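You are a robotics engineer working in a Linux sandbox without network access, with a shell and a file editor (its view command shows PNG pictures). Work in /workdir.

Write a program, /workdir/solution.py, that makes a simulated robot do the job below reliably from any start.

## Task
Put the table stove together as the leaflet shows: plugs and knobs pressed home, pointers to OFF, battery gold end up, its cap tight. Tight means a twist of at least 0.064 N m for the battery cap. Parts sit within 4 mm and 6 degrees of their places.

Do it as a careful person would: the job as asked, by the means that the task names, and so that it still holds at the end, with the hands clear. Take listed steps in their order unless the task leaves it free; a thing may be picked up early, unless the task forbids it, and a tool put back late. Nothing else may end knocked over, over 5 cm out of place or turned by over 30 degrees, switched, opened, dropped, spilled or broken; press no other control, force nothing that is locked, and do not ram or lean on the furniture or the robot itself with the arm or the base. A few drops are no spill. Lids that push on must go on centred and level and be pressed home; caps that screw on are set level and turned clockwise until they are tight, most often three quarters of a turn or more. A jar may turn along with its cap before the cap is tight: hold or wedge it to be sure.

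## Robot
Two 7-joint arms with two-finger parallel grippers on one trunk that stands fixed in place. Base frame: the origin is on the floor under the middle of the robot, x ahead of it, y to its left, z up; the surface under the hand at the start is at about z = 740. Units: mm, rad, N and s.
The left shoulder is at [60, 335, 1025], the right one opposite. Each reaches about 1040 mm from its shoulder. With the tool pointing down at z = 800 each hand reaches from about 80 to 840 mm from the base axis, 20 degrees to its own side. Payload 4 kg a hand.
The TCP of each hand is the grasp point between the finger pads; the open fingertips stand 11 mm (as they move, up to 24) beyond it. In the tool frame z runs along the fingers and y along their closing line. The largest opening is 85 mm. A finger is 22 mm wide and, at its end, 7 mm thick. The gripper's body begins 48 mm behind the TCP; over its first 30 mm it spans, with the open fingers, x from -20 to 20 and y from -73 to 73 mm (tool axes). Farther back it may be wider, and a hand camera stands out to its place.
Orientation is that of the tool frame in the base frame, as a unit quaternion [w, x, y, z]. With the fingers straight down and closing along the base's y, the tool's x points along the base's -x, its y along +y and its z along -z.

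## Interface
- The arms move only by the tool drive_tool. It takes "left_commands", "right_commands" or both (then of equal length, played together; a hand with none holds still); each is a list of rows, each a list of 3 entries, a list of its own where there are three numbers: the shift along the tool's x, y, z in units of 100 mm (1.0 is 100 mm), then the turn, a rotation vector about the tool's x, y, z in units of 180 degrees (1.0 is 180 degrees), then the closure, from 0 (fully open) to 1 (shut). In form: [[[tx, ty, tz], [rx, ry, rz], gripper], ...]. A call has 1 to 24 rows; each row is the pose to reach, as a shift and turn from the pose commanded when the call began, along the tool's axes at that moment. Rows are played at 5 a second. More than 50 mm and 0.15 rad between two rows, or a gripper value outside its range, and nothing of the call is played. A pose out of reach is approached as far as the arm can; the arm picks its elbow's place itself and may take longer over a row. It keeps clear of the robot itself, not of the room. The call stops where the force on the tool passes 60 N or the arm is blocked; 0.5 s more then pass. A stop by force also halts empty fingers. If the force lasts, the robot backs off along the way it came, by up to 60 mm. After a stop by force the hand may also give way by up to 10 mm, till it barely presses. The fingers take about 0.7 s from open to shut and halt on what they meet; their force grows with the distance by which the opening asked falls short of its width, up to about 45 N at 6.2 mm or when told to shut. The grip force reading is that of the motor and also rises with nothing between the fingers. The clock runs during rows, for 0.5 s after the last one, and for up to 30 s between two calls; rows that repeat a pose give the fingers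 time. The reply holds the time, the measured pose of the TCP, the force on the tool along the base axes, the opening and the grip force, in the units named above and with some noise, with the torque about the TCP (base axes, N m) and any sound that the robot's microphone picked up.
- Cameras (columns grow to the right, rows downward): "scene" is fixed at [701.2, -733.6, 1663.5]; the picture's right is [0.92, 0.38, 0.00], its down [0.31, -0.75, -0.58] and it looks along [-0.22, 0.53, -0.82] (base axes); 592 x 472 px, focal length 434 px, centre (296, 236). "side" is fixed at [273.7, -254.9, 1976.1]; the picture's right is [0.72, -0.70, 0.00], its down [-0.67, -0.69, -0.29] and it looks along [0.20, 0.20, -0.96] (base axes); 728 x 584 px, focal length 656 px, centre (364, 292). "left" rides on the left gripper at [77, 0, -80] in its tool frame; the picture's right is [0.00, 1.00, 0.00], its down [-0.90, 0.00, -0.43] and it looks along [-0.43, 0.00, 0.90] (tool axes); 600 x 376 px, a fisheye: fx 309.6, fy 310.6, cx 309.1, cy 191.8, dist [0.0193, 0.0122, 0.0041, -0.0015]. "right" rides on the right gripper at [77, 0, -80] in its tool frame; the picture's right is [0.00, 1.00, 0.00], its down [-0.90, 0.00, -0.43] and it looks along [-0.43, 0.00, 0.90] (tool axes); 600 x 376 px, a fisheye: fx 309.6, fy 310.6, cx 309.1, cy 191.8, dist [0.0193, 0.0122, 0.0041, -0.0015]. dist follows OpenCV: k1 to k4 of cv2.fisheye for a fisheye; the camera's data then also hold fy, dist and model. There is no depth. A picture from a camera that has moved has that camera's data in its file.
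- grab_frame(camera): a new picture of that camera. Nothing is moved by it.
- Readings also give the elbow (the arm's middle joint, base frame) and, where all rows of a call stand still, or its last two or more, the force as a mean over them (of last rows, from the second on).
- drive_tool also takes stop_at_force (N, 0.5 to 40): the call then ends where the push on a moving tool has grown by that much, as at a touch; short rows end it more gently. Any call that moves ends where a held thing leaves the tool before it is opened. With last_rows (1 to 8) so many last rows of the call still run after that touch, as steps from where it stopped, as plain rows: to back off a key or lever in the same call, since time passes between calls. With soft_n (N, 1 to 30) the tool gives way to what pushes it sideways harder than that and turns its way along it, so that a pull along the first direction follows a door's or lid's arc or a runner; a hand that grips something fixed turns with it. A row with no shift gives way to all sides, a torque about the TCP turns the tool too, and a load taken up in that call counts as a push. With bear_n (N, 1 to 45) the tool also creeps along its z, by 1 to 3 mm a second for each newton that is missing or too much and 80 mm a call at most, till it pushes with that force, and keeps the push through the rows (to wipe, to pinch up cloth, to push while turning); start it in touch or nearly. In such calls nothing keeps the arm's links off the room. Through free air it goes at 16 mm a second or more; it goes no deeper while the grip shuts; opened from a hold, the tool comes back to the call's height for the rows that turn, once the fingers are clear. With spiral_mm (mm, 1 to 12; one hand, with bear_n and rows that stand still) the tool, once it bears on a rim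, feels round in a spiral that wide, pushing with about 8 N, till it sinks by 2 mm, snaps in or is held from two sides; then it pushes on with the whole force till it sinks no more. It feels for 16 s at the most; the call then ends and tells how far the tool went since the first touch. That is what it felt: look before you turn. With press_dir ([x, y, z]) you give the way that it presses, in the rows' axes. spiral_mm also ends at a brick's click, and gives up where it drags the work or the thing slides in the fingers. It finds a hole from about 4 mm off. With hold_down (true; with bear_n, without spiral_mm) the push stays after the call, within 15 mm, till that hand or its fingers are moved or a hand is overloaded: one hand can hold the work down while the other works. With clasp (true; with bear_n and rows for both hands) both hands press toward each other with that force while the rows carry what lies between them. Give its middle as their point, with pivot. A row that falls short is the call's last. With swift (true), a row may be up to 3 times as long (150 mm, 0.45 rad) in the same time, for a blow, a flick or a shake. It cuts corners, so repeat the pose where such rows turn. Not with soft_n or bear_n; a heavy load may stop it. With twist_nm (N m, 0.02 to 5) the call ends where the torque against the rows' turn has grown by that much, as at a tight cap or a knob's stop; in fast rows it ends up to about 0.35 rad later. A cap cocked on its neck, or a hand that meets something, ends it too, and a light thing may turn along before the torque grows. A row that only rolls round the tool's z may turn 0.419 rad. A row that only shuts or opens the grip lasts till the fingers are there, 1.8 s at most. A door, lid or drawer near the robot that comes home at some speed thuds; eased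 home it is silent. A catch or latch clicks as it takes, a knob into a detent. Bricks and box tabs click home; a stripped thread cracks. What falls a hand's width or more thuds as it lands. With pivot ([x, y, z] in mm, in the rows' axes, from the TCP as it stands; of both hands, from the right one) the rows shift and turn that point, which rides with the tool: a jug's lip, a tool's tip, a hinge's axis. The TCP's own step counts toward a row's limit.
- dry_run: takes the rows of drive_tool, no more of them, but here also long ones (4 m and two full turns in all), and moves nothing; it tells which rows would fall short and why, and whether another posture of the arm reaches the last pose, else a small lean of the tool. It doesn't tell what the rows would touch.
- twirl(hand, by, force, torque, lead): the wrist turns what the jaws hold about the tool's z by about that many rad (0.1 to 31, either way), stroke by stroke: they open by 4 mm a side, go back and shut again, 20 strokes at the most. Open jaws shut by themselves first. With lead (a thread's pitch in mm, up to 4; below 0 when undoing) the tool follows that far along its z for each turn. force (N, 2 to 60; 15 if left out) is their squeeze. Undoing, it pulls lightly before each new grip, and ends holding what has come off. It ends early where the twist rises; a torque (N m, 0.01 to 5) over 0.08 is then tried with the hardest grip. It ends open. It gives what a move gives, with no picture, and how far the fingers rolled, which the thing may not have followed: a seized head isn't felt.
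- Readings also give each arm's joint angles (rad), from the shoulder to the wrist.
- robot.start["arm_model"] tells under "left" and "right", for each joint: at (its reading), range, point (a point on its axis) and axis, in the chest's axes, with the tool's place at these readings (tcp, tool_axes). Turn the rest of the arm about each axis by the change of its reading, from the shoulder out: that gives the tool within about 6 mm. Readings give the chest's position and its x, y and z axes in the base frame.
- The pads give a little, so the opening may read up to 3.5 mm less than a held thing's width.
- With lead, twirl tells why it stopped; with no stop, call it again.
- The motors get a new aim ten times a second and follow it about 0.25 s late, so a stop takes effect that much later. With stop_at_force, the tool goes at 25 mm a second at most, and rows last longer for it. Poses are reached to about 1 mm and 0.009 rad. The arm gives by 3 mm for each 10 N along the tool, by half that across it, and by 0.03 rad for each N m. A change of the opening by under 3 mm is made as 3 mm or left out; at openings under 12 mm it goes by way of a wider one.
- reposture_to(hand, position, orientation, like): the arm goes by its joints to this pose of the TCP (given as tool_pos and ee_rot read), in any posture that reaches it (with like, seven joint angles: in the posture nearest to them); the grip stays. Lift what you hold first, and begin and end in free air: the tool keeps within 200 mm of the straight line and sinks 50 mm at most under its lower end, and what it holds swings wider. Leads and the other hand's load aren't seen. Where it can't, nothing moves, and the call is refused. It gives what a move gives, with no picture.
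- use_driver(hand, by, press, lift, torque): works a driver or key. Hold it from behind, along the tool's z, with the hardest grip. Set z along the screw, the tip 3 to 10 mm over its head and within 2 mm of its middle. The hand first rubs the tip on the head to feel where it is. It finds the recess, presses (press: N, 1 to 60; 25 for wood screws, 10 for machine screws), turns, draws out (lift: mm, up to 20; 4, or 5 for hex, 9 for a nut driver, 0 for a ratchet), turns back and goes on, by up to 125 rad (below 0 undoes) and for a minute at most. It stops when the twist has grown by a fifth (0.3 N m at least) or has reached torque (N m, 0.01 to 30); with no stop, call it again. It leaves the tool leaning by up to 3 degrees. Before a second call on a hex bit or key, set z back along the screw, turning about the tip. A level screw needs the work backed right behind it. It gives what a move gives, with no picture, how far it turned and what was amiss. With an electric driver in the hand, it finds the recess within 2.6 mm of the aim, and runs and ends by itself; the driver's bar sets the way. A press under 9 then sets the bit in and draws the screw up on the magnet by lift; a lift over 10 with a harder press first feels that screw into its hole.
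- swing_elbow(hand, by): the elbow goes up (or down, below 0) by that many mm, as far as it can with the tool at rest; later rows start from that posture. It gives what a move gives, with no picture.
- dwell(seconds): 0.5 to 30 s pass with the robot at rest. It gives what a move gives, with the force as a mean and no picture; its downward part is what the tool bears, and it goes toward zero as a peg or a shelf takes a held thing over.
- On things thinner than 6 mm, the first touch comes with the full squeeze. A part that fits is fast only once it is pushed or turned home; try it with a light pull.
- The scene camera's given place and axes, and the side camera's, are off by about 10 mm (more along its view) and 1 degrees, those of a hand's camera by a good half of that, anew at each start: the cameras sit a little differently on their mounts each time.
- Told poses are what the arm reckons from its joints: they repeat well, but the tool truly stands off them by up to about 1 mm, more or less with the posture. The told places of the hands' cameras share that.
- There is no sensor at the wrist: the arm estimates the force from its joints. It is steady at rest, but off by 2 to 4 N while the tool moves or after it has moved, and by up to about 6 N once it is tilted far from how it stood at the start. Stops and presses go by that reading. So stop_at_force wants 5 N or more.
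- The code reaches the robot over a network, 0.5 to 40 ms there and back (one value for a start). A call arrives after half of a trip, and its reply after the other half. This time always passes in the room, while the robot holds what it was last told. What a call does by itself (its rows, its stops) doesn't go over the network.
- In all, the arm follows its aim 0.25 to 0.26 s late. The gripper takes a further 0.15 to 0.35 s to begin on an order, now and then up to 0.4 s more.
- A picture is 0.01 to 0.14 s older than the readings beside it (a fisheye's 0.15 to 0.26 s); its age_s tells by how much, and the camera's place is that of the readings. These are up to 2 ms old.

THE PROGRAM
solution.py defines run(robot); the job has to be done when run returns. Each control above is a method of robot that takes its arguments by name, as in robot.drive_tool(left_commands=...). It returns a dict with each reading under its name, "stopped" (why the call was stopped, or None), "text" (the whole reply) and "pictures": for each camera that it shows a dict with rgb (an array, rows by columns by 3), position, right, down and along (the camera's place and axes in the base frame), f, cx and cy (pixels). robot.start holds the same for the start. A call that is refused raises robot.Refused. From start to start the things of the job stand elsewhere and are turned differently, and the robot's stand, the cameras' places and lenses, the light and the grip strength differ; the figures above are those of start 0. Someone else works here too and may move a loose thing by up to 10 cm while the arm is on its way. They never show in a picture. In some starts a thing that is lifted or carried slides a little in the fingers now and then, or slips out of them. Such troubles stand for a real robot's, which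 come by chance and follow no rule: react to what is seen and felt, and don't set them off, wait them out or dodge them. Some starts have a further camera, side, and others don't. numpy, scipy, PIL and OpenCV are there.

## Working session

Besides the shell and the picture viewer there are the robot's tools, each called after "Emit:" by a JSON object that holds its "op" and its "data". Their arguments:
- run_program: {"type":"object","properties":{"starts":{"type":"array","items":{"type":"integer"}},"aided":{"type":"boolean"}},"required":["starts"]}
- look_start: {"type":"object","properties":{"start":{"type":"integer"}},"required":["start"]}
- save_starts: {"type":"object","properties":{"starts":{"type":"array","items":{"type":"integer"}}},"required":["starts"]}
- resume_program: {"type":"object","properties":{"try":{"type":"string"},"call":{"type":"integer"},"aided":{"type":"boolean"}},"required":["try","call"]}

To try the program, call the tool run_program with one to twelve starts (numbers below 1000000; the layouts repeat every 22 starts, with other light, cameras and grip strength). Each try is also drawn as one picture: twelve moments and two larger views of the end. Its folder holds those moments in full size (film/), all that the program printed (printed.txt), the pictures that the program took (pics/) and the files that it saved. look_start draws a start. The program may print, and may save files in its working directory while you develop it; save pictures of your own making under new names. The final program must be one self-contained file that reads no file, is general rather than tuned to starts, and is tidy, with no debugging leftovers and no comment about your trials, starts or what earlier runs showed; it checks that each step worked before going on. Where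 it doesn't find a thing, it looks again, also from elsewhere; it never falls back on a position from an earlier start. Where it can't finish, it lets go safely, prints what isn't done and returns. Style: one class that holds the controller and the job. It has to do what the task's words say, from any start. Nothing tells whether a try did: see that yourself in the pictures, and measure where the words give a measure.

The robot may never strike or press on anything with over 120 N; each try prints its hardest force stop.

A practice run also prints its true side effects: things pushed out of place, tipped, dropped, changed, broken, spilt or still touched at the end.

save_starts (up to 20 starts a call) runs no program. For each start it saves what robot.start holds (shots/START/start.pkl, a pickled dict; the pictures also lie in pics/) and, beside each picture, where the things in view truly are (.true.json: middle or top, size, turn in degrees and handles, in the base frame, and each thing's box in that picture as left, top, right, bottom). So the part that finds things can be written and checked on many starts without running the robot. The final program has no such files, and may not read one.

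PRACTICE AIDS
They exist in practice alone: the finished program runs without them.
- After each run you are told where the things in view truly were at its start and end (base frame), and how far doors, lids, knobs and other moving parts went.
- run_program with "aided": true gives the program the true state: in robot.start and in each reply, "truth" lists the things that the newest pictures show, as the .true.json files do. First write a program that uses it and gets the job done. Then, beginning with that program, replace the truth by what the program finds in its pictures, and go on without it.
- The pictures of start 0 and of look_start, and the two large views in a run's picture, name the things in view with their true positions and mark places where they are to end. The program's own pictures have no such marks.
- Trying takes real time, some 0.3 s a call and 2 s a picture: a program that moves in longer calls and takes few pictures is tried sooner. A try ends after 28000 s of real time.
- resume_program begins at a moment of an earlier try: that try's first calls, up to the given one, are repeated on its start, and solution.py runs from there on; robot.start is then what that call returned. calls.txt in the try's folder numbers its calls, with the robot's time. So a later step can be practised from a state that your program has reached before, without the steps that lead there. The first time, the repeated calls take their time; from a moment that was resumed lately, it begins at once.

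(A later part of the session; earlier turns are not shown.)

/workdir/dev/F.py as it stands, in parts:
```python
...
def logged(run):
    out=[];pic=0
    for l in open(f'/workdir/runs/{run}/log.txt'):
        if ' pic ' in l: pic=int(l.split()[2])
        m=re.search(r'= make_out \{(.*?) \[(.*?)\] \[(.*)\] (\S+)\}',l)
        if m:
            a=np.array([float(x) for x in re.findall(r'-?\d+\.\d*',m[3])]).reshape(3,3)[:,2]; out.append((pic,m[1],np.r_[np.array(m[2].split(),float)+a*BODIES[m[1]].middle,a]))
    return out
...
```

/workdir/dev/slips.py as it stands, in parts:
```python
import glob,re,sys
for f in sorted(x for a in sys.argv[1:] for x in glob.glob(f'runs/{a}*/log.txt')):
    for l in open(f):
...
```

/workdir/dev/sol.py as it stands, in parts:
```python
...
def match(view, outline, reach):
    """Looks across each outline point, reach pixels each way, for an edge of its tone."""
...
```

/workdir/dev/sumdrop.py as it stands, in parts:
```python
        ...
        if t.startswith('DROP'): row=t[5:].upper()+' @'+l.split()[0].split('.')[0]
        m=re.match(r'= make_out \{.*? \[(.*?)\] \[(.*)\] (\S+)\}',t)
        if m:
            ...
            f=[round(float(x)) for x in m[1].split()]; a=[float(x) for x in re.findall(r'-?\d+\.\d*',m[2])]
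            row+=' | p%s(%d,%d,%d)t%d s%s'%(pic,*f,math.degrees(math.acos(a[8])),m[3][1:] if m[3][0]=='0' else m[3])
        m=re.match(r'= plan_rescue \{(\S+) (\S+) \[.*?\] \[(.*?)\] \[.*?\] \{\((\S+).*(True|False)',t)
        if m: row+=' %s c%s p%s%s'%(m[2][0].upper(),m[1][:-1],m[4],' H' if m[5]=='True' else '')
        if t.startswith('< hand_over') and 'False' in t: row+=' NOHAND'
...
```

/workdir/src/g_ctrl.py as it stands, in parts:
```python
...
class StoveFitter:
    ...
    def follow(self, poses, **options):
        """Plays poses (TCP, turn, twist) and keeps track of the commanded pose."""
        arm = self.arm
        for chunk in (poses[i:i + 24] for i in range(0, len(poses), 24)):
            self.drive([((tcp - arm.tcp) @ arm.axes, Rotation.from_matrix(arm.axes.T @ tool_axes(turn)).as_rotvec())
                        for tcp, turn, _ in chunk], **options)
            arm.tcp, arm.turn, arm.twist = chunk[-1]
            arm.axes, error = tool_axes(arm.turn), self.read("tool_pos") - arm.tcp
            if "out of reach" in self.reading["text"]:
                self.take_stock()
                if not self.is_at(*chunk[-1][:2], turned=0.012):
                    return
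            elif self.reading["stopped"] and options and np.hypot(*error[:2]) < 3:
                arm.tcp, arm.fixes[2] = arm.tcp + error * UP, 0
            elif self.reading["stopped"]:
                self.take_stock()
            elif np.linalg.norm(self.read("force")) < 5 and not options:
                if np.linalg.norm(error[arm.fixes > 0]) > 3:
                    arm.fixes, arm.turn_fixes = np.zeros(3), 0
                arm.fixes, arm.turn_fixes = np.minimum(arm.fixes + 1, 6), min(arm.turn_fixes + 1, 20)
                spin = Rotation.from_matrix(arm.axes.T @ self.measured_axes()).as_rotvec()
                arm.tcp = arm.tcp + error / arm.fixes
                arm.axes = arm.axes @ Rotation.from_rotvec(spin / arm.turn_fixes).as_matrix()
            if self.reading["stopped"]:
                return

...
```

Emit:
{"op": "run_program", "data": {"starts": [15,16,17,18,19,20,21,0,1,3], "aided": true}}

```text
start 15: the program ran to its end; ended at 1563 s after 694 calls; force stops 0; side effects: none; picture: runs/026_start15/film.png
truly, at the start (base frame, mm): table stove middle [540.0, -13.0, 789.0], turned -90.0 degrees; burner throat middle [759.0, 150.0, 754.0], turned -88.0 degrees; drip tray middle [415.0, 451.0, 746.0], turned -99.0 degrees; big burner head middle [791.0, 65.0, 751.0], turned -65.0 degrees; big burner cap middle [818.0, 328.0, 746.0], turned -41.0 degrees; round pan rest middle [627.0, 379.0, 772.0], turned -98.0 degrees; chrome knob ring middle [329.0, 115.0, 743.0], turned -97.0 degrees; burner throat middle [814.0, -82.0, 754.0], turned 17.0 degrees; drip tray middle [389.0, -408.0, 746.0], turned -96.0 degrees; small burner head middle [733.0, -167.0, 751.0], turned -88.0 degrees; small burner cap middle [773.0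, -259.0, 746.0], turned -94.0 degrees; round pan rest middle [631.0, -388.0, 772.0], turned 178.0 degrees; chrome knob ring middle [345.0, -125.0, 743.0], turned -120.0 degrees; simmer cap middle [800.0, -27.0, 749.0], turned 87.0 degrees; ignition battery middle [382.0, 210.0, 765.0], turned -156.0 degrees; spark plug middle [357.0, 45.0, 770.0], turned -97.0 degrees
truly, at the end (base frame, mm): table stove middle [540.0, -12.0, 789.0], turned -90.0 degrees; burner throat middle [571.0, 120.0, 816.0], turned -88.0 degrees; drip tray middle [569.0, 121.0, 808.0], turned -146.0 degrees; big burner head middle [571.0, 119.0, 831.0], turned -65.0 degrees; big burner cap middle [571.0, 119.0, 843.0], turned -101.0 degrees; round pan rest middle [627.0, 379.0, 772.0], turned -98.0 degrees; chrome knob ring middle [329.0, 115.0, 743.0], turned -97.0 degrees; burner throat middle [570.0, -119.0, 816.0], turned 120.0 degrees; drip tray middle [569.0, -119.0, 808.0], turned -62.0 degrees; small burner head middle [570.0, -118.0, 831.0], turned -89.0 degrees; small burner cap middle [571.0, -162.0, 824.0], turned -100.0 degrees; round pan rest middle [631.0, -388.0, 772.0], turned 178.0 degrees; chrome knob ring middle [345.0, -125.0, 743.0], turned -120.0 degrees; simmer cap middle [800.0, -27.0, 749.0], turned 87.0 degrees; ignition battery middle [382.0, 210.0, 765.0], turned -156.0 degrees; stove knob middle [387.0, 309.0, 754.0], turned 90.0 degrees
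Mishap: the right hand was stopped: stopped in row 5 (right hand): the held thing left the tool; the commanded pose is now the measured one.
Mishap: dropped spark plug.
Mishap: dropped big cap.
Mishap: dropped small cap.
Stopped, since no small cap was found. Not done: small cap, simmer cap, pan rest, pan rest, chrome ring, chrome ring, knob, knob, battery, battery cap.

start 16: the program ran to its end; ended at 1442 s after 726 calls; force stops 0; side effects: none; picture: runs/026_start16/film.png
truly, at the start (base frame, mm): table stove middle [502.0, -26.0, 789.0], turned -89.0 degrees; burner throat middle [716.0, 52.0, 754.0], turned -144.0 degrees; drip tray middle [424.0, 374.0, 746.0], turned 178.0 degrees; big burner head middle [727.0, 146.0, 751.0], turned -84.0 degrees; big burner cap middle [700.0, 261.0, 746.0], turned -90.0 degrees; round pan rest middle [646.0, 425.0, 772.0], turned 112.0 degrees; chrome knob ring middle [309.0, 127.0, 743.0], turned -117.0 degrees; burner throat middle [753.0, -367.0, 754.0], turned -2.0 degrees; drip tray middle [336.0, -412.0, 746.0], turned -92.0 degrees; small burner head middle [699.0, -26.0, 751.0], turned 162.0 degrees; small burner cap middle [695.0, -287.0, 746.0], turned -35.0 degrees; round pan rest middle [547.0, -384.0, 772.0], turned 89.0 degrees; chrome knob ring middle [308.0, -116.0, 743.0], turned -108.0 degrees; simmer cap middle [818.0, 243.0, 749.0], turned -45.0 degrees; ignition battery middle [320.0, 25.0, 765.0], turned -103.0 degrees; spark plug middle [268.0, 57.0, 770.0], turned -90.0 degrees
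truly, at the end (base frame, mm): table stove middle [502.0, -26.0, 789.0], turned -89.0 degrees; burner throat middle [530.0, 107.0, 816.0], turned -129.0 degrees; drip tray middle [529.0, 108.0, 808.0], turned 146.0 degrees; big burner head middle [530.0, 107.0, 831.0], turned -68.0 degrees; big burner cap middle [530.0, 107.0, 843.0], turned -138.0 degrees; round pan rest middle [530.0, 108.0, 834.0], turned 91.0 degrees; chrome knob ring middle [403.0, 29.0, 805.0], turned -102.0 degrees; burner throat middle [535.0, -132.0, 816.0], turned 28.0 degrees; drip tray middle [536.0, -133.0, 808.0], turned -79.0 degrees; small burner head middle [535.0, -132.0, 831.0], turned 162.0 degrees; small burner cap middle [535.0, -132.0, 843.0], turned -5.0 degrees; round pan rest middle [535.0, -132.0, 834.0], turned 1.0 degrees; chrome knob ring middle [405.0, -61.0, 805.0], turned -108.0 degrees; simmer cap middle [530.0, 107.0, 850.0], turned -75.0 degrees; ignition battery middle [411.0, -195.0, 809.0], turned -149.0 degrees; stove knob middle [403.0, 29.0, 823.0], turned -89.0 degrees
Mishap: dropped big cap.
Mishap: dropped pan rest.
Mishap: dropped battery cap.
Stopped, since no battery cap was found. Not done: battery cap.

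start 17: the program ran to its end; ended at 1625 s after 762 calls; force stops 0; side effects: none; picture: runs/026_start17/film.png
truly, at the start (base frame, mm): table stove middle [530.0, 77.0, 789.0], turned -91.0 degrees; burner throat middle [742.0, 63.0, 754.0], turned -104.0 degrees; drip tray middle [420.0, 586.0, 746.0], turned 171.0 degrees; big burner head middle [794.0, 181.0, 751.0], turned -7.0 degrees; big burner cap middle [734.0, 364.0, 746.0], turned 35.0 degrees; round pan rest middle [641.0, 571.0, 772.0], turned 107.0 degrees; chrome knob ring middle [470.0, 374.0, 743.0], turned -81.0 degrees; burner throat middle [850.0, -135.0, 754.0], turned -6.0 degrees; drip tray middle [435.0, -368.0, 746.0], turned -178.0 degrees; small burner head middle [809.0, -9.0, 751.0], turned 105.0 degrees; small burner cap middle [757.0, -237.0, 746.0], turned -158.0 degrees; round pan rest middle [617.0, -280.0, 772.0], turned -90.0 degrees; chrome knob ring middle [317.0, -32.0, 743.0], turned 1.0 degrees; simmer cap middle [763.0, -145.0, 749.0], turned -129.0 degrees; ignition battery middle [364.0, -92.0, 765.0], turned 51.0 degrees; spark plug middle [323.0, 200.0, 770.0], turned -89.0 degrees
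truly, at the end (base frame, mm): table stove middle [530.0, 77.0, 789.0], turned -91.0 degrees; burner throat middle [563.0, 209.0, 816.0], turned -104.0 degrees; drip tray middle [563.0, 211.0, 808.0], turned 111.0 degrees; big burner head middle [563.0, 209.0, 831.0], turned -6.0 degrees; big burner cap middle [563.0, 209.0, 843.0], turned 20.0 degrees; round pan rest middle [563.0, 209.0, 834.0], turned -1.0 degrees; chrome knob ring middle [432.0, 47.0, 805.0], turned 174.0 degrees; burner throat middle [559.0, -31.0, 816.0], turned 10.0 degrees; drip tray middle [557.0, -31.0, 808.0], turned -126.0 degrees; small burner head middle [559.0, -30.0, 831.0], turned 105.0 degrees; small burner cap middle [559.0, -30.0, 843.0], turned -83.0 degrees; round pan rest middle [559.0, -32.0, 834.0], turned -91.0 degrees; chrome knob ring middle [433.0, 137.0, 806.0], turned 163.0 degrees; simmer cap middle [563.0, 208.0, 850.0], turned -84.0 degrees; ignition battery middle [432.0, -88.0, 809.0], turned 77.0 degrees; spark plug middle [601.0, -32.0, 809.0], turned 172.0 degrees
Mishap: dropped spark plug.
Mishap: dropped small cap.
Mishap: dropped chrome ring.
Mishap: dropped knob.
The stove is put together.

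start 18: the program ran to its end; ended at 1840 s after 862 calls; force stops 0; side effects: none; picture: runs/026_start18/film.png
truly, at the start (base frame, mm): table stove middle [490.0, 87.0, 789.0], turned -90.0 degrees; burner throat middle [600.0, 393.0, 754.0], turned 51.0 degrees; drip tray middle [338.0, 506.0, 746.0], turned -139.0 degrees; big burner head middle [734.0, 264.0, 751.0], turned 90.0 degrees; big burner cap middle [709.0, 357.0, 746.0], turned -108.0 degrees; round pan rest middle [586.0, 572.0, 772.0], turned -115.0 degrees; chrome knob ring middle [271.0, 324.0, 743.0], turned -159.0 degrees; burner throat middle [746.0, -24.0, 754.0], turned -178.0 degrees; drip tray middle [398.0, -292.0, 746.0], turned 175.0 degrees; small burner head middle [664.0, -49.0, 751.0], turned -91.0 degrees; small burner cap middle [710.0, -143.0, 746.0], turned 100.0 degrees; round pan rest middle [645.0, -340.0, 772.0], turned 156.0 degrees; chrome knob ring middle [266.0, -3.0, 743.0], turned 113.0 degrees; simmer cap middle [670.0, 31.0, 749.0], turned 60.0 degrees; ignition battery middle [305.0, -64.0, 765.0], turned 130.0 degrees; spark plug middle [295.0, 140.0, 770.0], turned -90.0 degrees
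truly, at the end (base frame, mm): table stove middle [490.0, 88.0, 789.0], turned -90.0 degrees; burner throat middle [521.0, 220.0, 816.0], turned 35.0 degrees; drip tray middle [520.0, 220.0, 808.0], turned -172.0 degrees; big burner head middle [521.0, 221.0, 831.0], turned 128.0 degrees; big burner cap middle [521.0, 220.0, 843.0], turned -123.0 degrees; round pan rest middle [521.0, 220.0, 834.0], turned 180.0 degrees; chrome knob ring middle [392.0, 146.0, 805.0], turned 170.0 degrees; burner throat middle [520.0, -19.0, 816.0], turned -177.0 degrees; drip tray middle [519.0, -19.0, 808.0], turned -176.0 degrees; small burner head middle [521.0, -19.0, 831.0], turned -62.0 degrees; small burner cap middle [521.0, -18.0, 843.0], turned 116.0 degrees; round pan rest middle [521.0, -18.0, 834.0], turned 90.0 degrees; chrome knob ring middle [391.0, 55.0, 805.0], turned 83.0 degrees; simmer cap middle [521.0, 221.0, 850.0], turned 60.0 degrees; ignition battery middle [396.0, -80.0, 809.0], turned 158.0 degrees; spark plug middle [562.0, -20.0, 809.0], turned -157.0 degrees
Mishap: dropped spark plug.
Mishap: dropped drip tray.
Mishap: dropped drip tray.
Mishap: dropped big head.
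Mishap: dropped pan rest.
Mishap: dropped knob.
The stove is put together.

start 19: the program ran to its end; ended at 1596 s after 739 calls; force stops 0; side effects: none; picture: runs/026_start19/film.png
truly, at the start (base frame, mm): table stove middle [540.0, 37.0, 789.0], turned -90.0 degrees; burner throat middle [713.0, 74.0, 754.0], turned 158.0 degrees; drip tray middle [470.0, 481.0, 746.0], turned 108.0 degrees; big burner head middle [744.0, 163.0, 751.0], turned -11.0 degrees; big burner cap middle [785.0, 340.0, 746.0], turned -55.0 degrees; round pan rest middle [706.0, 515.0, 772.0], turned -24.0 degrees; chrome knob ring middle [345.0, 245.0, 743.0], turned -152.0 degrees; burner throat middle [735.0, -15.0, 754.0], turned 139.0 degrees; drip tray middle [346.0, -342.0, 746.0], turned 0.0 degrees; small burner head middle [752.0, -220.0, 751.0], turned -128.0 degrees; small burner cap middle [479.0, -279.0, 746.0], turned 95.0 degrees; round pan rest middle [555.0, -476.0, 772.0], turned -28.0 degrees; chrome knob ring middle [366.0, -29.0, 743.0], turned 171.0 degrees; simmer cap middle [746.0, -133.0, 749.0], turned -53.0 degrees; ignition battery middle [313.0, -227.0, 765.0], turned -57.0 degrees; spark plug middle [346.0, 146.0, 770.0], turned -74.0 degrees
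truly, at the end (base frame, mm): table stove middle [540.0, 38.0, 789.0], turned -90.0 degrees; burner throat middle [570.0, 169.0, 816.0], turned 144.0 degrees; drip tray middle [571.0, 168.0, 808.0], turned 60.0 degrees; big burner head middle [570.0, 169.0, 831.0], turned -10.0 degrees; big burner cap middle [570.0, 169.0, 843.0], turned -71.0 degrees; round pan rest middle [570.0, 169.0, 834.0], turned -90.0 degrees; chrome knob ring middle [442.0, 95.0, 805.0], turned -167.0 degrees; burner throat middle [571.0, -70.0, 816.0], turned 86.0 degrees; drip tray middle [570.0, -71.0, 808.0], turned 16.0 degrees; small burner head middle [571.0, -69.0, 831.0], turned -117.0 degrees; small burner cap middle [571.0, -69.0, 843.0], turned 121.0 degrees; round pan rest middle [571.0, -69.0, 834.0], turned 0.0 degrees; chrome knob ring middle [442.0, 5.0, 805.0], turned -145.0 degrees; simmer cap middle [570.0, 169.0, 850.0], turned -23.0 degrees; ignition battery middle [445.0, -129.0, 809.0], turned -51.0 degrees; spark plug middle [612.0, -70.0, 809.0], turned -143.0 degrees
Mishap: dropped throat.
Mishap: dropped drip tray.
Mishap: dropped small head.
Mishap: dropped small cap.
Mishap: dropped pan rest.
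Mishap: dropped knob.
The stove is put together.

start 20: the program ran to its end; ended at 759 s after 358 calls; force stops 0; side effects: none; picture: runs/026_start20/film.png
truly, at the start (base frame, mm): table stove middle [482.0, 35.0, 789.0], turned -90.0 degrees; burner throat middle [671.0, 86.0, 754.0], turned 119.0 degrees; drip tray middle [345.0, 480.0, 746.0], turned 41.0 degrees; big burner head middle [676.0, 209.0, 751.0], turned -105.0 degrees; big burner cap middle [712.0, 335.0, 746.0], turned -6.0 degrees; round pan rest middle [563.0, 513.0, 772.0], turned -176.0 degrees; chrome knob ring middle [295.0, 199.0, 743.0], turned 122.0 degrees; burner throat middle [777.0, -220.0, 754.0], turned 111.0 degrees; drip tray middle [355.0, -372.0, 746.0], turned -128.0 degrees; small burner head middle [663.0, -2.0, 751.0], turned -77.0 degrees; small burner cap middle [773.0, -131.0, 746.0], turned -161.0 degrees; round pan rest middle [591.0, -377.0, 772.0], turned 29.0 degrees; chrome knob ring middle [282.0, -83.0, 743.0], turned -80.0 degrees; simmer cap middle [768.0, 150.0, 749.0], turned -144.0 degrees; ignition battery middle [248.0, 91.0, 765.0], turned 89.0 degrees; spark plug middle [294.0, 87.0, 770.0], turned -91.0 degrees
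truly, at the end (base frame, mm): table stove middle [482.0, 35.0, 789.0], turned -90.0 degrees; burner throat middle [512.0, 168.0, 816.0], turned 119.0 degrees; drip tray middle [511.0, 168.0, 808.0], turned -22.0 degrees; big burner head middle [676.0, 209.0, 751.0], turned -105.0 degrees; big burner cap middle [712.0, 335.0, 746.0], turned -6.0 degrees; round pan rest middle [563.0, 513.0, 772.0], turned -176.0 degrees; chrome knob ring middle [295.0, 199.0, 743.0], turned 122.0 degrees; burner throat middle [513.0, -72.0, 816.0], turned 126.0 degrees; drip tray middle [515.0, -86.0, 812.0], turned -84.0 degrees; small burner head middle [663.0, -2.0, 751.0], turned -77.0 degrees; small burner cap middle [773.0, -131.0, 746.0], turned -161.0 degrees; round pan rest middle [663.0, -400.0, 772.0], turned 28.0 degrees; chrome knob ring middle [282.0, -83.0, 743.0], turned -80.0 degrees; simmer cap middle [768.0, 150.0, 749.0], turned -144.0 degrees; ignition battery middle [248.0, 91.0, 765.0], turned 89.0 degrees; spark plug middle [555.0, -72.0, 809.0], turned -154.0 degrees
Mishap: dropped drip tray.
Mishap: dropped drip tray.
Stopped, since no drip tray was found. Not done: drip tray, big head, small head, big cap, small cap, simmer cap, pan rest, pan rest, chrome ring, chrome ring, knob, knob, battery, battery cap.

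start 21: the program ran to its end; ended at 1567 s after 727 calls; force stops 0; side effects: none; picture: runs/026_start21/film.png
truly, at the start (base frame, mm): table stove middle [490.0, 38.0, 789.0], turned -90.0 degrees; burner throat middle [680.0, -80.0, 754.0], turned -36.0 degrees; drip tray middle [328.0, 484.0, 746.0], turned -101.0 degrees; big burner head middle [717.0, 220.0, 751.0], turned -45.0 degrees; big burner cap middle [779.0, 403.0, 746.0], turned -162.0 degrees; round pan rest middle [561.0, 408.0, 772.0], turned -99.0 degrees; chrome knob ring middle [307.0, 312.0, 743.0], turned 88.0 degrees; burner throat middle [742.0, 4.0, 754.0], turned -169.0 degrees; drip tray middle [338.0, -333.0, 746.0], turned -94.0 degrees; small burner head middle [699.0, -174.0, 751.0], turned -140.0 degrees; small burner cap middle [802.0, -266.0, 746.0], turned 174.0 degrees; round pan rest middle [533.0, -352.0, 772.0], turned -87.0 degrees; chrome knob ring middle [297.0, -119.0, 743.0], turned 109.0 degrees; simmer cap middle [684.0, 14.0, 749.0], turned -17.0 degrees; ignition battery middle [327.0, 104.0, 765.0], turned -100.0 degrees; spark plug middle [279.0, 85.0, 770.0], turned -96.0 degrees
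truly, at the end (base frame, mm): table stove middle [490.0, 38.0, 789.0], turned -90.0 degrees; burner throat middle [520.0, -70.0, 816.0], turned -21.0 degrees; drip tray middle [518.0, 171.0, 808.0], turned -81.0 degrees; big burner head middle [521.0, 171.0, 831.0], turned -52.0 degrees; big burner cap middle [521.0, 171.0, 843.0], turned -178.0 degrees; round pan rest middle [521.0, 170.0, 834.0], turned -180.0 degrees; chrome knob ring middle [391.0, 95.0, 805.0], turned 58.0 degrees; burner throat middle [521.0, 170.0, 816.0], turned -124.0 degrees; drip tray middle [521.0, -70.0, 808.0], turned -138.0 degrees; small burner head middle [520.0, -69.0, 831.0], turned -126.0 degrees; small burner cap middle [521.0, -69.0, 843.0], turned -156.0 degrees; round pan rest middle [520.0, -70.0, 834.0], turned 0.0 degrees; chrome knob ring middle [391.0, 5.0, 805.0], turned 123.0 degrees; simmer cap middle [520.0, 171.0, 850.0], turned -47.0 degrees; ignition battery middle [394.0, -130.0, 809.0], turned -71.0 degrees; spark plug middle [563.0, -70.0, 809.0], turned -143.0 degrees
Mishap: dropped spark plug.
Mishap: dropped drip tray.
Mishap: dropped drip tray.
Mishap: dropped big head.
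Mishap: dropped simmer cap.
Mishap: dropped knob.
The stove is put together.

start 0: the program ran to its end; ended at 1313 s after 581 calls; force stops 0; side effects: none; picture: runs/026_start0/film.png
truly, at the start (base frame, mm): table stove middle [496.0, 60.0, 789.0], turned -90.0 degrees; burner throat middle [694.0, 85.0, 754.0], turned 167.0 degrees; drip tray middle [355.0, 509.0, 746.0], turned -14.0 degrees; big burner head middle [733.0, 400.0, 751.0], turned -159.0 degrees; big burner cap middle [715.0, 248.0, 746.0], turned -19.0 degrees; round pan rest middle [553.0, 423.0, 772.0], turned -87.0 degrees; chrome knob ring middle [251.0, 77.0, 743.0], turned -102.0 degrees; burner throat middle [683.0, -137.0, 754.0], turned -136.0 degrees; drip tray middle [360.0, -325.0, 746.0], turned 96.0 degrees; small burner head middle [694.0, -49.0, 751.0], turned -35.0 degrees; small burner cap middle [742.0, -255.0, 746.0], turned -8.0 degrees; round pan rest middle [602.0, -426.0, 772.0], turned 149.0 degrees; chrome knob ring middle [286.0, -91.0, 743.0], turned 96.0 degrees; simmer cap middle [685.0, 144.0, 749.0], turned -131.0 degrees; ignition battery middle [323.0, 205.0, 765.0], turned -131.0 degrees; spark plug middle [317.0, 86.0, 770.0], turned -89.0 degrees
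truly, at the end (base frame, mm): table stove middle [496.0, 60.0, 789.0], turned -90.0 degrees; burner throat middle [525.0, 193.0, 816.0], turned -163.0 degrees; drip tray middle [526.0, 190.0, 808.0], turned -76.0 degrees; big burner head middle [524.0, 193.0, 831.0], turned -174.0 degrees; big burner cap middle [524.0, 193.0, 843.0], turned -34.0 degrees; round pan rest middle [553.0, 423.0, 772.0], turned -87.0 degrees; chrome knob ring middle [251.0, 77.0, 743.0], turned -102.0 degrees; burner throat middle [526.0, -47.0, 816.0], turned -125.0 degrees; drip tray middle [525.0, -47.0, 808.0], turned 109.0 degrees; small burner head middle [526.0, -47.0, 831.0], turned -35.0 degrees; small burner cap middle [526.0, -47.0, 843.0], turned 21.0 degrees; round pan rest middle [602.0, -426.0, 772.0], turned 149.0 degrees; chrome knob ring middle [286.0, -91.0, 743.0], turned 96.0 degrees; simmer cap middle [551.0, 158.0, 816.0], turned 51.0 degrees; ignition battery middle [323.0, 205.0, 765.0], turned -131.0 degrees; spark plug middle [569.0, -47.0, 809.0], turned -161.0 degrees
Mishap: dropped spark plug.
Mishap: dropped simmer cap.
Stopped, since no simmer cap was found. Not done: simmer cap, pan rest, pan rest, chrome ring, chrome ring, knob, knob, battery, battery cap.

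start 1: the program ran to its end; ended at 1295 s after 494 calls; force stops 1, the hardest at 60 N; side effects: none; picture: runs/026_start1/film.png
truly, at the start (base frame, mm): table stove middle [545.0, 18.0, 789.0], turned -90.0 degrees; burner throat middle [777.0, 310.0, 754.0], turned -175.0 degrees; drip tray middle [376.0, 559.0, 746.0], turned 169.0 degrees; big burner head middle [746.0, 185.0, 751.0], turned 88.0 degrees; big burner cap middle [773.0, 14.0, 746.0], turned 126.0 degrees; round pan rest middle [671.0, 470.0, 772.0], turned 101.0 degrees; chrome knob ring middle [495.0, 400.0, 743.0], turned -131.0 degrees; burner throat middle [788.0, -91.0, 754.0], turned -88.0 degrees; drip tray middle [470.0, -363.0, 746.0], turned -11.0 degrees; small burner head middle [810.0, -170.0, 751.0], turned -94.0 degrees; small burner cap middle [735.0, -224.0, 746.0], turned 10.0 degrees; round pan rest middle [740.0, -431.0, 772.0], turned 31.0 degrees; chrome knob ring middle [366.0, -118.0, 743.0], turned 119.0 degrees; simmer cap middle [743.0, 92.0, 749.0], turned -94.0 degrees; ignition battery middle [388.0, 202.0, 765.0], turned -87.0 degrees; spark plug middle [330.0, 148.0, 770.0], turned -92.0 degrees
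truly, at the end (base frame, mm): table stove middle [545.0, 18.0, 789.0], turned -90.0 degrees; burner throat middle [576.0, 151.0, 816.0], turned 122.0 degrees; drip tray middle [376.0, 559.0, 746.0], turned 169.0 degrees; big burner head middle [746.0, 185.0, 751.0], turned 88.0 degrees; big burner cap middle [773.0, 14.0, 746.0], turned 126.0 degrees; round pan rest middle [671.0, 470.0, 772.0], turned 101.0 degrees; chrome knob ring middle [495.0, 400.0, 743.0], turned -131.0 degrees; burner throat middle [575.0, -90.0, 816.0], turned -75.0 degrees; drip tray middle [470.0, -363.0, 746.0], turned -11.0 degrees; small burner head middle [810.0, -170.0, 751.0], turned -94.0 degrees; small burner cap middle [735.0, -224.0, 746.0], turned 10.0 degrees; round pan rest middle [740.0, -431.0, 772.0], turned 31.0 degrees; chrome knob ring middle [366.0, -118.0, 743.0], turned 119.0 degrees; simmer cap middle [743.0, 92.0, 749.0], turned -94.0 degrees; ignition battery middle [388.0, 202.0, 765.0], turned -87.0 degrees; spark plug middle [617.0, -90.0, 809.0], turned -158.0 degrees
Mishap: the left hand was stopped: stopped in row 5 (left hand): the held thing left the tool; the commanded pose is now the measured one.
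Mishap: dropped spark plug.
Mishap: the left hand was stopped: stopped in row 24 (left hand): the force on the tool passed its limit at 60 N (the readings are from after the stop); the commanded pose is now the measured one.
Stopped, since no spark plug was found. Not done: spark plug, drip tray, drip tray, big head, small head, big cap, small cap, simmer cap, pan rest, pan rest, chrome ring, chrome ring, knob, knob, battery, battery cap.

start 3: the program ran to its end; ended at 1500 s after 623 calls; force stops 0; side effects: none; picture: runs/026_start3/film.png
truly, at the start (base frame, mm): table stove middle [556.0, 102.0, 789.0], turned -90.0 degrees; burner throat middle [732.0, -123.0, 754.0], turned -127.0 degrees; drip tray middle [400.0, 480.0, 746.0], turned 75.0 degrees; big burner head middle [756.0, 246.0, 751.0], turned -10.0 degrees; big burner cap middle [876.0, 398.0, 746.0], turned 48.0 degrees; round pan rest middle [606.0, 564.0, 772.0], turned 98.0 degrees; chrome knob ring middle [350.0, 197.0, 743.0], turned -67.0 degrees; burner throat middle [738.0, 113.0, 754.0], turned 43.0 degrees; drip tray middle [400.0, -376.0, 746.0], turned -91.0 degrees; small burner head middle [837.0, -172.0, 751.0], turned 69.0 degrees; small burner cap middle [404.0, -194.0, 746.0], turned -110.0 degrees; round pan rest middle [607.0, -298.0, 772.0], turned -79.0 degrees; chrome knob ring middle [320.0, -240.0, 743.0], turned 2.0 degrees; simmer cap middle [831.0, 235.0, 749.0], turned 116.0 degrees; ignition battery middle [296.0, 58.0, 765.0], turned 7.0 degrees; spark plug middle [366.0, 112.0, 770.0], turned -103.0 degrees
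truly, at the end (base frame, mm): table stove middle [556.0, 102.0, 789.0], turned -90.0 degrees; burner throat middle [586.0, -6.0, 816.0], turned -135.0 degrees; drip tray middle [520.0, 328.0, 808.0], turned 61.0 degrees; big burner head middle [756.0, 246.0, 751.0], turned -10.0 degrees; big burner cap middle [876.0, 398.0, 746.0], turned 48.0 degrees; round pan rest middle [606.0, 564.0, 772.0], turned 98.0 degrees; chrome knob ring middle [350.0, 197.0, 743.0], turned -67.0 degrees; burner throat middle [587.0, 234.0, 816.0], turned 43.0 degrees; drip tray middle [634.0, 138.0, 812.0], turned -44.0 degrees; small burner head middle [838.0, -172.0, 751.0], turned 71.0 degrees; small burner cap middle [404.0, -194.0, 746.0], turned -110.0 degrees; round pan rest middle [607.0, -298.0, 772.0], turned -79.0 degrees; chrome knob ring middle [320.0, -240.0, 743.0], turned 2.0 degrees; simmer cap middle [831.0, 235.0, 749.0], turned 116.0 degrees; ignition battery middle [296.0, 58.0, 765.0], turned 7.0 degrees; stove knob middle [383.0, 304.0, 754.0], turned -7.0 degrees
Mishap: dropped throat.
Mishap: dropped spark plug.
Mishap: dropped drip tray.
Mishap: the drip tray did not go onto its seat.
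Stopped, since no drip tray was found. Not done: drip tray, big head, small head, big cap, small cap, simmer cap, pan rest, pan rest, chrome ring, chrome ring, knob, knob, battery, battery cap.
```

```bash
cd /workdir
cat > dev/sumres.py <<'E'
import sys,re,math
# sumres.py run [-a]: rescue story after the last drop (or all)
for d in [a for a in sys.argv[1:] if a[0]!='-']:
    rows=[]; row=None; pic=0
    for l in open(d+'/log.txt'):
        l=re.sub(' +',' ',l.strip()); t=l.split(' ',1)[-1]
        if t.startswith('pic '): pic=t.split()[1]
        if t.startswith('> mount'): name=t[8:]; rows+=[row]*bool(row); row=None
        if row is None and t.startswith('> recover'): row=name.upper()+' @'+l.split()[0].split('.')[0]
        if row is None: continue
        if t.startswith('= likely'): row+=' T%s'%pic
        m=re.match(r'= make_out \{.*? \[(.*?)\] \[(.*)\] (\S+)\}',t)
        if m:
            f=[round(float(x)) for x in m[1].split()]; a=[float(x) for x in re.findall(r'-?\d+\.\d*',m[2])]
            if float(m[3])>.5 or '-a' not in sys.argv: row+=' | p%s(%d,%d,%d)t%d s%s'%(pic,*f,math.degrees(math.acos(a[8])),m[3].lstrip('0'))
            else: row+='.'
        m=re.match(r'= plan_rescue \{(\S+) (\S+) \[.*?\] \[(.*?)\] \[.*?\] \{\((\S+).*(True|False)',t)
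        if m: row+=' %s c%s p%s%s'%(m[2][0].upper(),m[1][:-1],m[4],' H' if m[5]=='True' else '')
        if 'out of reach' in t and t[0]=='.': row+=' REACH'
        if 'thud' in t: row+=' <thud>'
        if t.startswith('!!'): row+=' !!@'+l.split()[0]+t.split('Error(')[-1][:55]
    rows+=[row]*bool(row); print(d[-7:],'\n   '.join(rows if '-a' in sys.argv else rows[-1:]))
E
python dev/sumres.py runs/026_start{15,16,20,0,1,3}; grep -B14 -A4 "passed its limit" runs/026_start1/log.txt | head -19 | sed -E 's/ +/ /g' | cut -c1-170
```

```text
start15 SMALL CAP @867 T122 | p125(570,-162,822)t33 s.40 | p128(838,-698,766)t90 s.27 | p131(563,-129,866)t151 s.22 | p134(391,16,767)t74 s.52 | p137(682,-112,766)t90 s.24 | p140(560,127,875)t90 s.24 R c0.9 p0.79 | p143(391,15,764)t73 s.52 L c5.1 p-1.57 H | p146(391,24,765)t73 s.52 R c1.3 p0.79 | p149(393,23,768)t73 s.54 R c3.5 p0.79 | p152(392,23,765)t73 s.53 T164 | p167(571,-161,821)t34 s.40 | p170(392,39,763)t77 s.49 | p173(840,-717,766)t90 s.25 | p176(937,-672,766)t90 s.09 | p179(546,83,835)t63 s.20 | p181(964,-706,766)t90 s.29 T193 | p196(417,-725,766)t90 s.33 | p199(572,-173,838)t145 s.52 | p202(390,14,765)t74 s.53 | p205(580,308,766)t100 s.29 | p208(387,27,783)t93 s.40 | p211(769,-731,766)t90 s.31 R c5.3 p1.57 H | p214(391,23,764)t73 s.52 R c5.9 p0.79 | p217(392,29,768)t69 s.37 !!@1554.9'no small cap was found')
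start16 BATTERY CAP @988 T135 | p138(603,106,824)t90 s.23 | p141(399,24,834)t154 s.30 | p144(543,22,825)t78 s.17 | p147(542,-73,827)t73 s.23 | p150(542,-217,830)t90 s.25 | p153(394,-71,837)t0 s.29 T165 | p168(389,38,837)t0 s.30 | p171(585,74,830)t90 s.31 | p174(497,49,830)t90 s.24 | p177(420,-57,837)t0 s.28 | p180(542,187,830)t90 s.24 | p183(470,-185,830)t90 s.29 T195 | p198(391,-70,837)t0 s.25 | p201(600,84,824)t90 s.24 | p204(561,30,828)t90 s.20 | p207(401,29,837)t180 s.28 | p210(564,-85,828)t90 s.23 | p213(278,62,760)t0 s.19 !!@1434.5'no battery cap was found')
start20 DRIP TRAY @388 T65 | p68(515,-85,806)t0 s.37 | p71(515,-85,806)t0 s.34 T83 | p86(515,-87,802)t0 s.40 | p89(514,-87,802)t0 s.34 T101 | p104(514,-85,806)t0 s.35 | p107(420,701,740)t0 s.06 | p110(993,407,800)t55 s.05 | p112(991,-603,740)t0 s.08 | p115(857,734,740)t0 s.06 | p118(624,-377,747)t0 s.14 !!@752.3'no drip tray was found')
_start0 SIMMER CAP @553 T83 | p86(560,152,818)t90 s.55 | p89(462,205,829)t90 s.21 | p92(560,152,816)t90 s.56 | p95(552,148,815)t0 s.34 | p98(469,236,835)t114 s.24 | p101(434,320,754)t90 s.25 L c24.4 p-1.83 H | p104(559,152,816)t90 s.53 R c24.6 p1.57 H | p107(562,151,818)t90 s.51 R c23.0 p1.83 H | p110(562,152,818)t90 s.53 R c24.2 p0.79 | p113(560,152,816)t90 s.61 T125 | p128(558,151,816)t90 s.49 | p131(469,235,834)t114 s.25 | p134(543,153,816)t43 s.34 | p137(559,152,816)t90 s.74 R c25.7 p2.36 H | p140(560,151,816)t90 s.63 L c28.0 p-1.83 H | p143(558,152,816)t90 s.51 L c25.0 p-1.57 H | p146(560,151,816)t90 s.53 L c28.8 p-1.83 H | p149(559,152,816)t90 s.54 T161 | p164(525,233,830)t43 s.28 | p167(821,-666,754)t90 s.17 | p170(503,235,823)t70 s.22 | p173(642,119,754)t90 s.18 | p176(560,151,816)t90 s.55 | p179(554,154,815)t0 s.32 R c28.1 p0.79 | p182(560,152,816)t90 s.60 L c29.5 p0.79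 | p185(558,152,816)t90 s.49 !!@1301.5'no simmer cap was found')
_start1 SPARK PLUG @319 T58 | p61(600,146,821)t21 s.42 | p64(308,125,744)t90 s.33 | p67(756,192,767)t90 s.38 | p70(678,138,744)t90 s.37 | p73(541,265,744)t90 s.28 | p76(550,-95,834)t90 s.33 T88 | p91(355,61,744)t90 s.31 | p94(552,162,834)t90 s.33 | p97(761,-197,767)t90 s.39 | p100(734,161,808)t155 s.44 !!@657.0'the left hand was stopped: stopped in row 24 (left han T112 | p115(324,60,764)t90 s.31 | p118(257,-64,744)t90 s.20 | p121(549,151,834)t90 s.35 | p124(356,96,744)t90 s.31 | p127(512,764,744)t90 s.33 | p129(157,-463,744)t90 s.42 T141 | p144(624,142,834)t90 s.37 | p147(350,99,764)t90 s.27 | p150(118,353,744)t90 s.37 | p153(410,613,801)t163 s.33 | p156(756,190,767)t90 s.44 | p159(386,755,744)t90 s.32 T171 | p174(884,-654,744)t90 s.27 | p177(304,584,744)t90 s.30 | p180(758,-356,796)t180 s.39 | p183(447,755,744)t90 s.32 | p186(756,193,767)t90 s.45 | p189(308,98,790)t180 s.26 !!@1282.4'no spark plug was found')
_start3 DRIP TRAY @1133 T165 | p168(519,329,800)t0 s.32 | p171(634,139,806)t8 s.35 T183 | p186(634,139,808)t8 s.38 | p189(518,329,801)t0 s.33 T201 | p204(634,139,808)t8 s.37 | p207(519,329,800)t0 s.31 | p210(519,328,809)t8 s.33 | p214(611,-310,740)t0 s.22 | p216(1040,-416,792)t53 s.17 !!@1493.4'no drip tray was found')
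 615.9 pic 95 right look_closely-sparkplug
 618.6 . r 11 [799.5, -165.6, 858.5] F [0.4, 1.7, 0.9] w 85.3 q7 0.239 
 618.6 pic 96 right look_closely-sparkplug
 621.4 . r 11 [740.7, -260.4, 827.5] F [-0.3, 0.0, -0.6] w 85.3 q7 0.468 
 621.4 pic 97 right look_closely-sparkplug
 621.4 = make_out {spark plug [ 761.16 -196.82 767. ] [[ 0. -0.5 0.87] [ 0. 0.87 0.5 ] [-1. 0. 0. ]] 0.39}
 634.1 . r 20 [329.0, -579.3, 1070.3] F [0.6, 0.4, 1.7] w 85.3 q7 2.311 
 638.5 . l 19 [688.5, 279.1, 828.6] F [3.2, 1.0, 0.7] w 85.3 q7 0.789 
 638.5 pic 98 left look_closely-sparkplug
 641.2 . l 11 [755.2, 181.7, 846.5] F [4.2, -0.5, -0.2] w 85.3 q7 0.459 
 641.2 pic 99 left look_closely-sparkplug
 644.0 . l 11 [649.4, 130.5, 829.1] F [4.4, -1.5, -0.1] w 85.3 q7 0.532 
 644.0 pic 100 left look_closely-sparkplug
 644.0 = make_out {spark plug [733.87 160.57 808.19] [[-0.57 -0.78 0.26] [-0.71 0.63 0.32] [-0.41 0. -0.91]] 0.44}
 657.0 . l 24 [801.5, 756.5, 871.3] F [2.2, -2.4, -2.1] w 85.3 q7 0.606 STOP stopped in row 24 (left hand): the force on the tool passed its limit at 60 N (the readings a
 657.0 !! look_closely spark plug RuntimeError('the left hand was stopped: stopped in row 24 (left hand): the force on the tool passed its limit at 60 N (the readings are
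 657.0 > recover spark plug
 657.9 . l 2 [801.5, 756.1, 876.2] F [2.5, -1.9, -3.3] w 85.3 q7 0.607 stops so far: 1, the hardest at 60 N
 663.1 . l 23 [377.9, 484.4, 1042.1] F [2.7, 0.6, 0.5] w 85.3 q7 2.356 stops so far: 1, the hardest at 60 N
```

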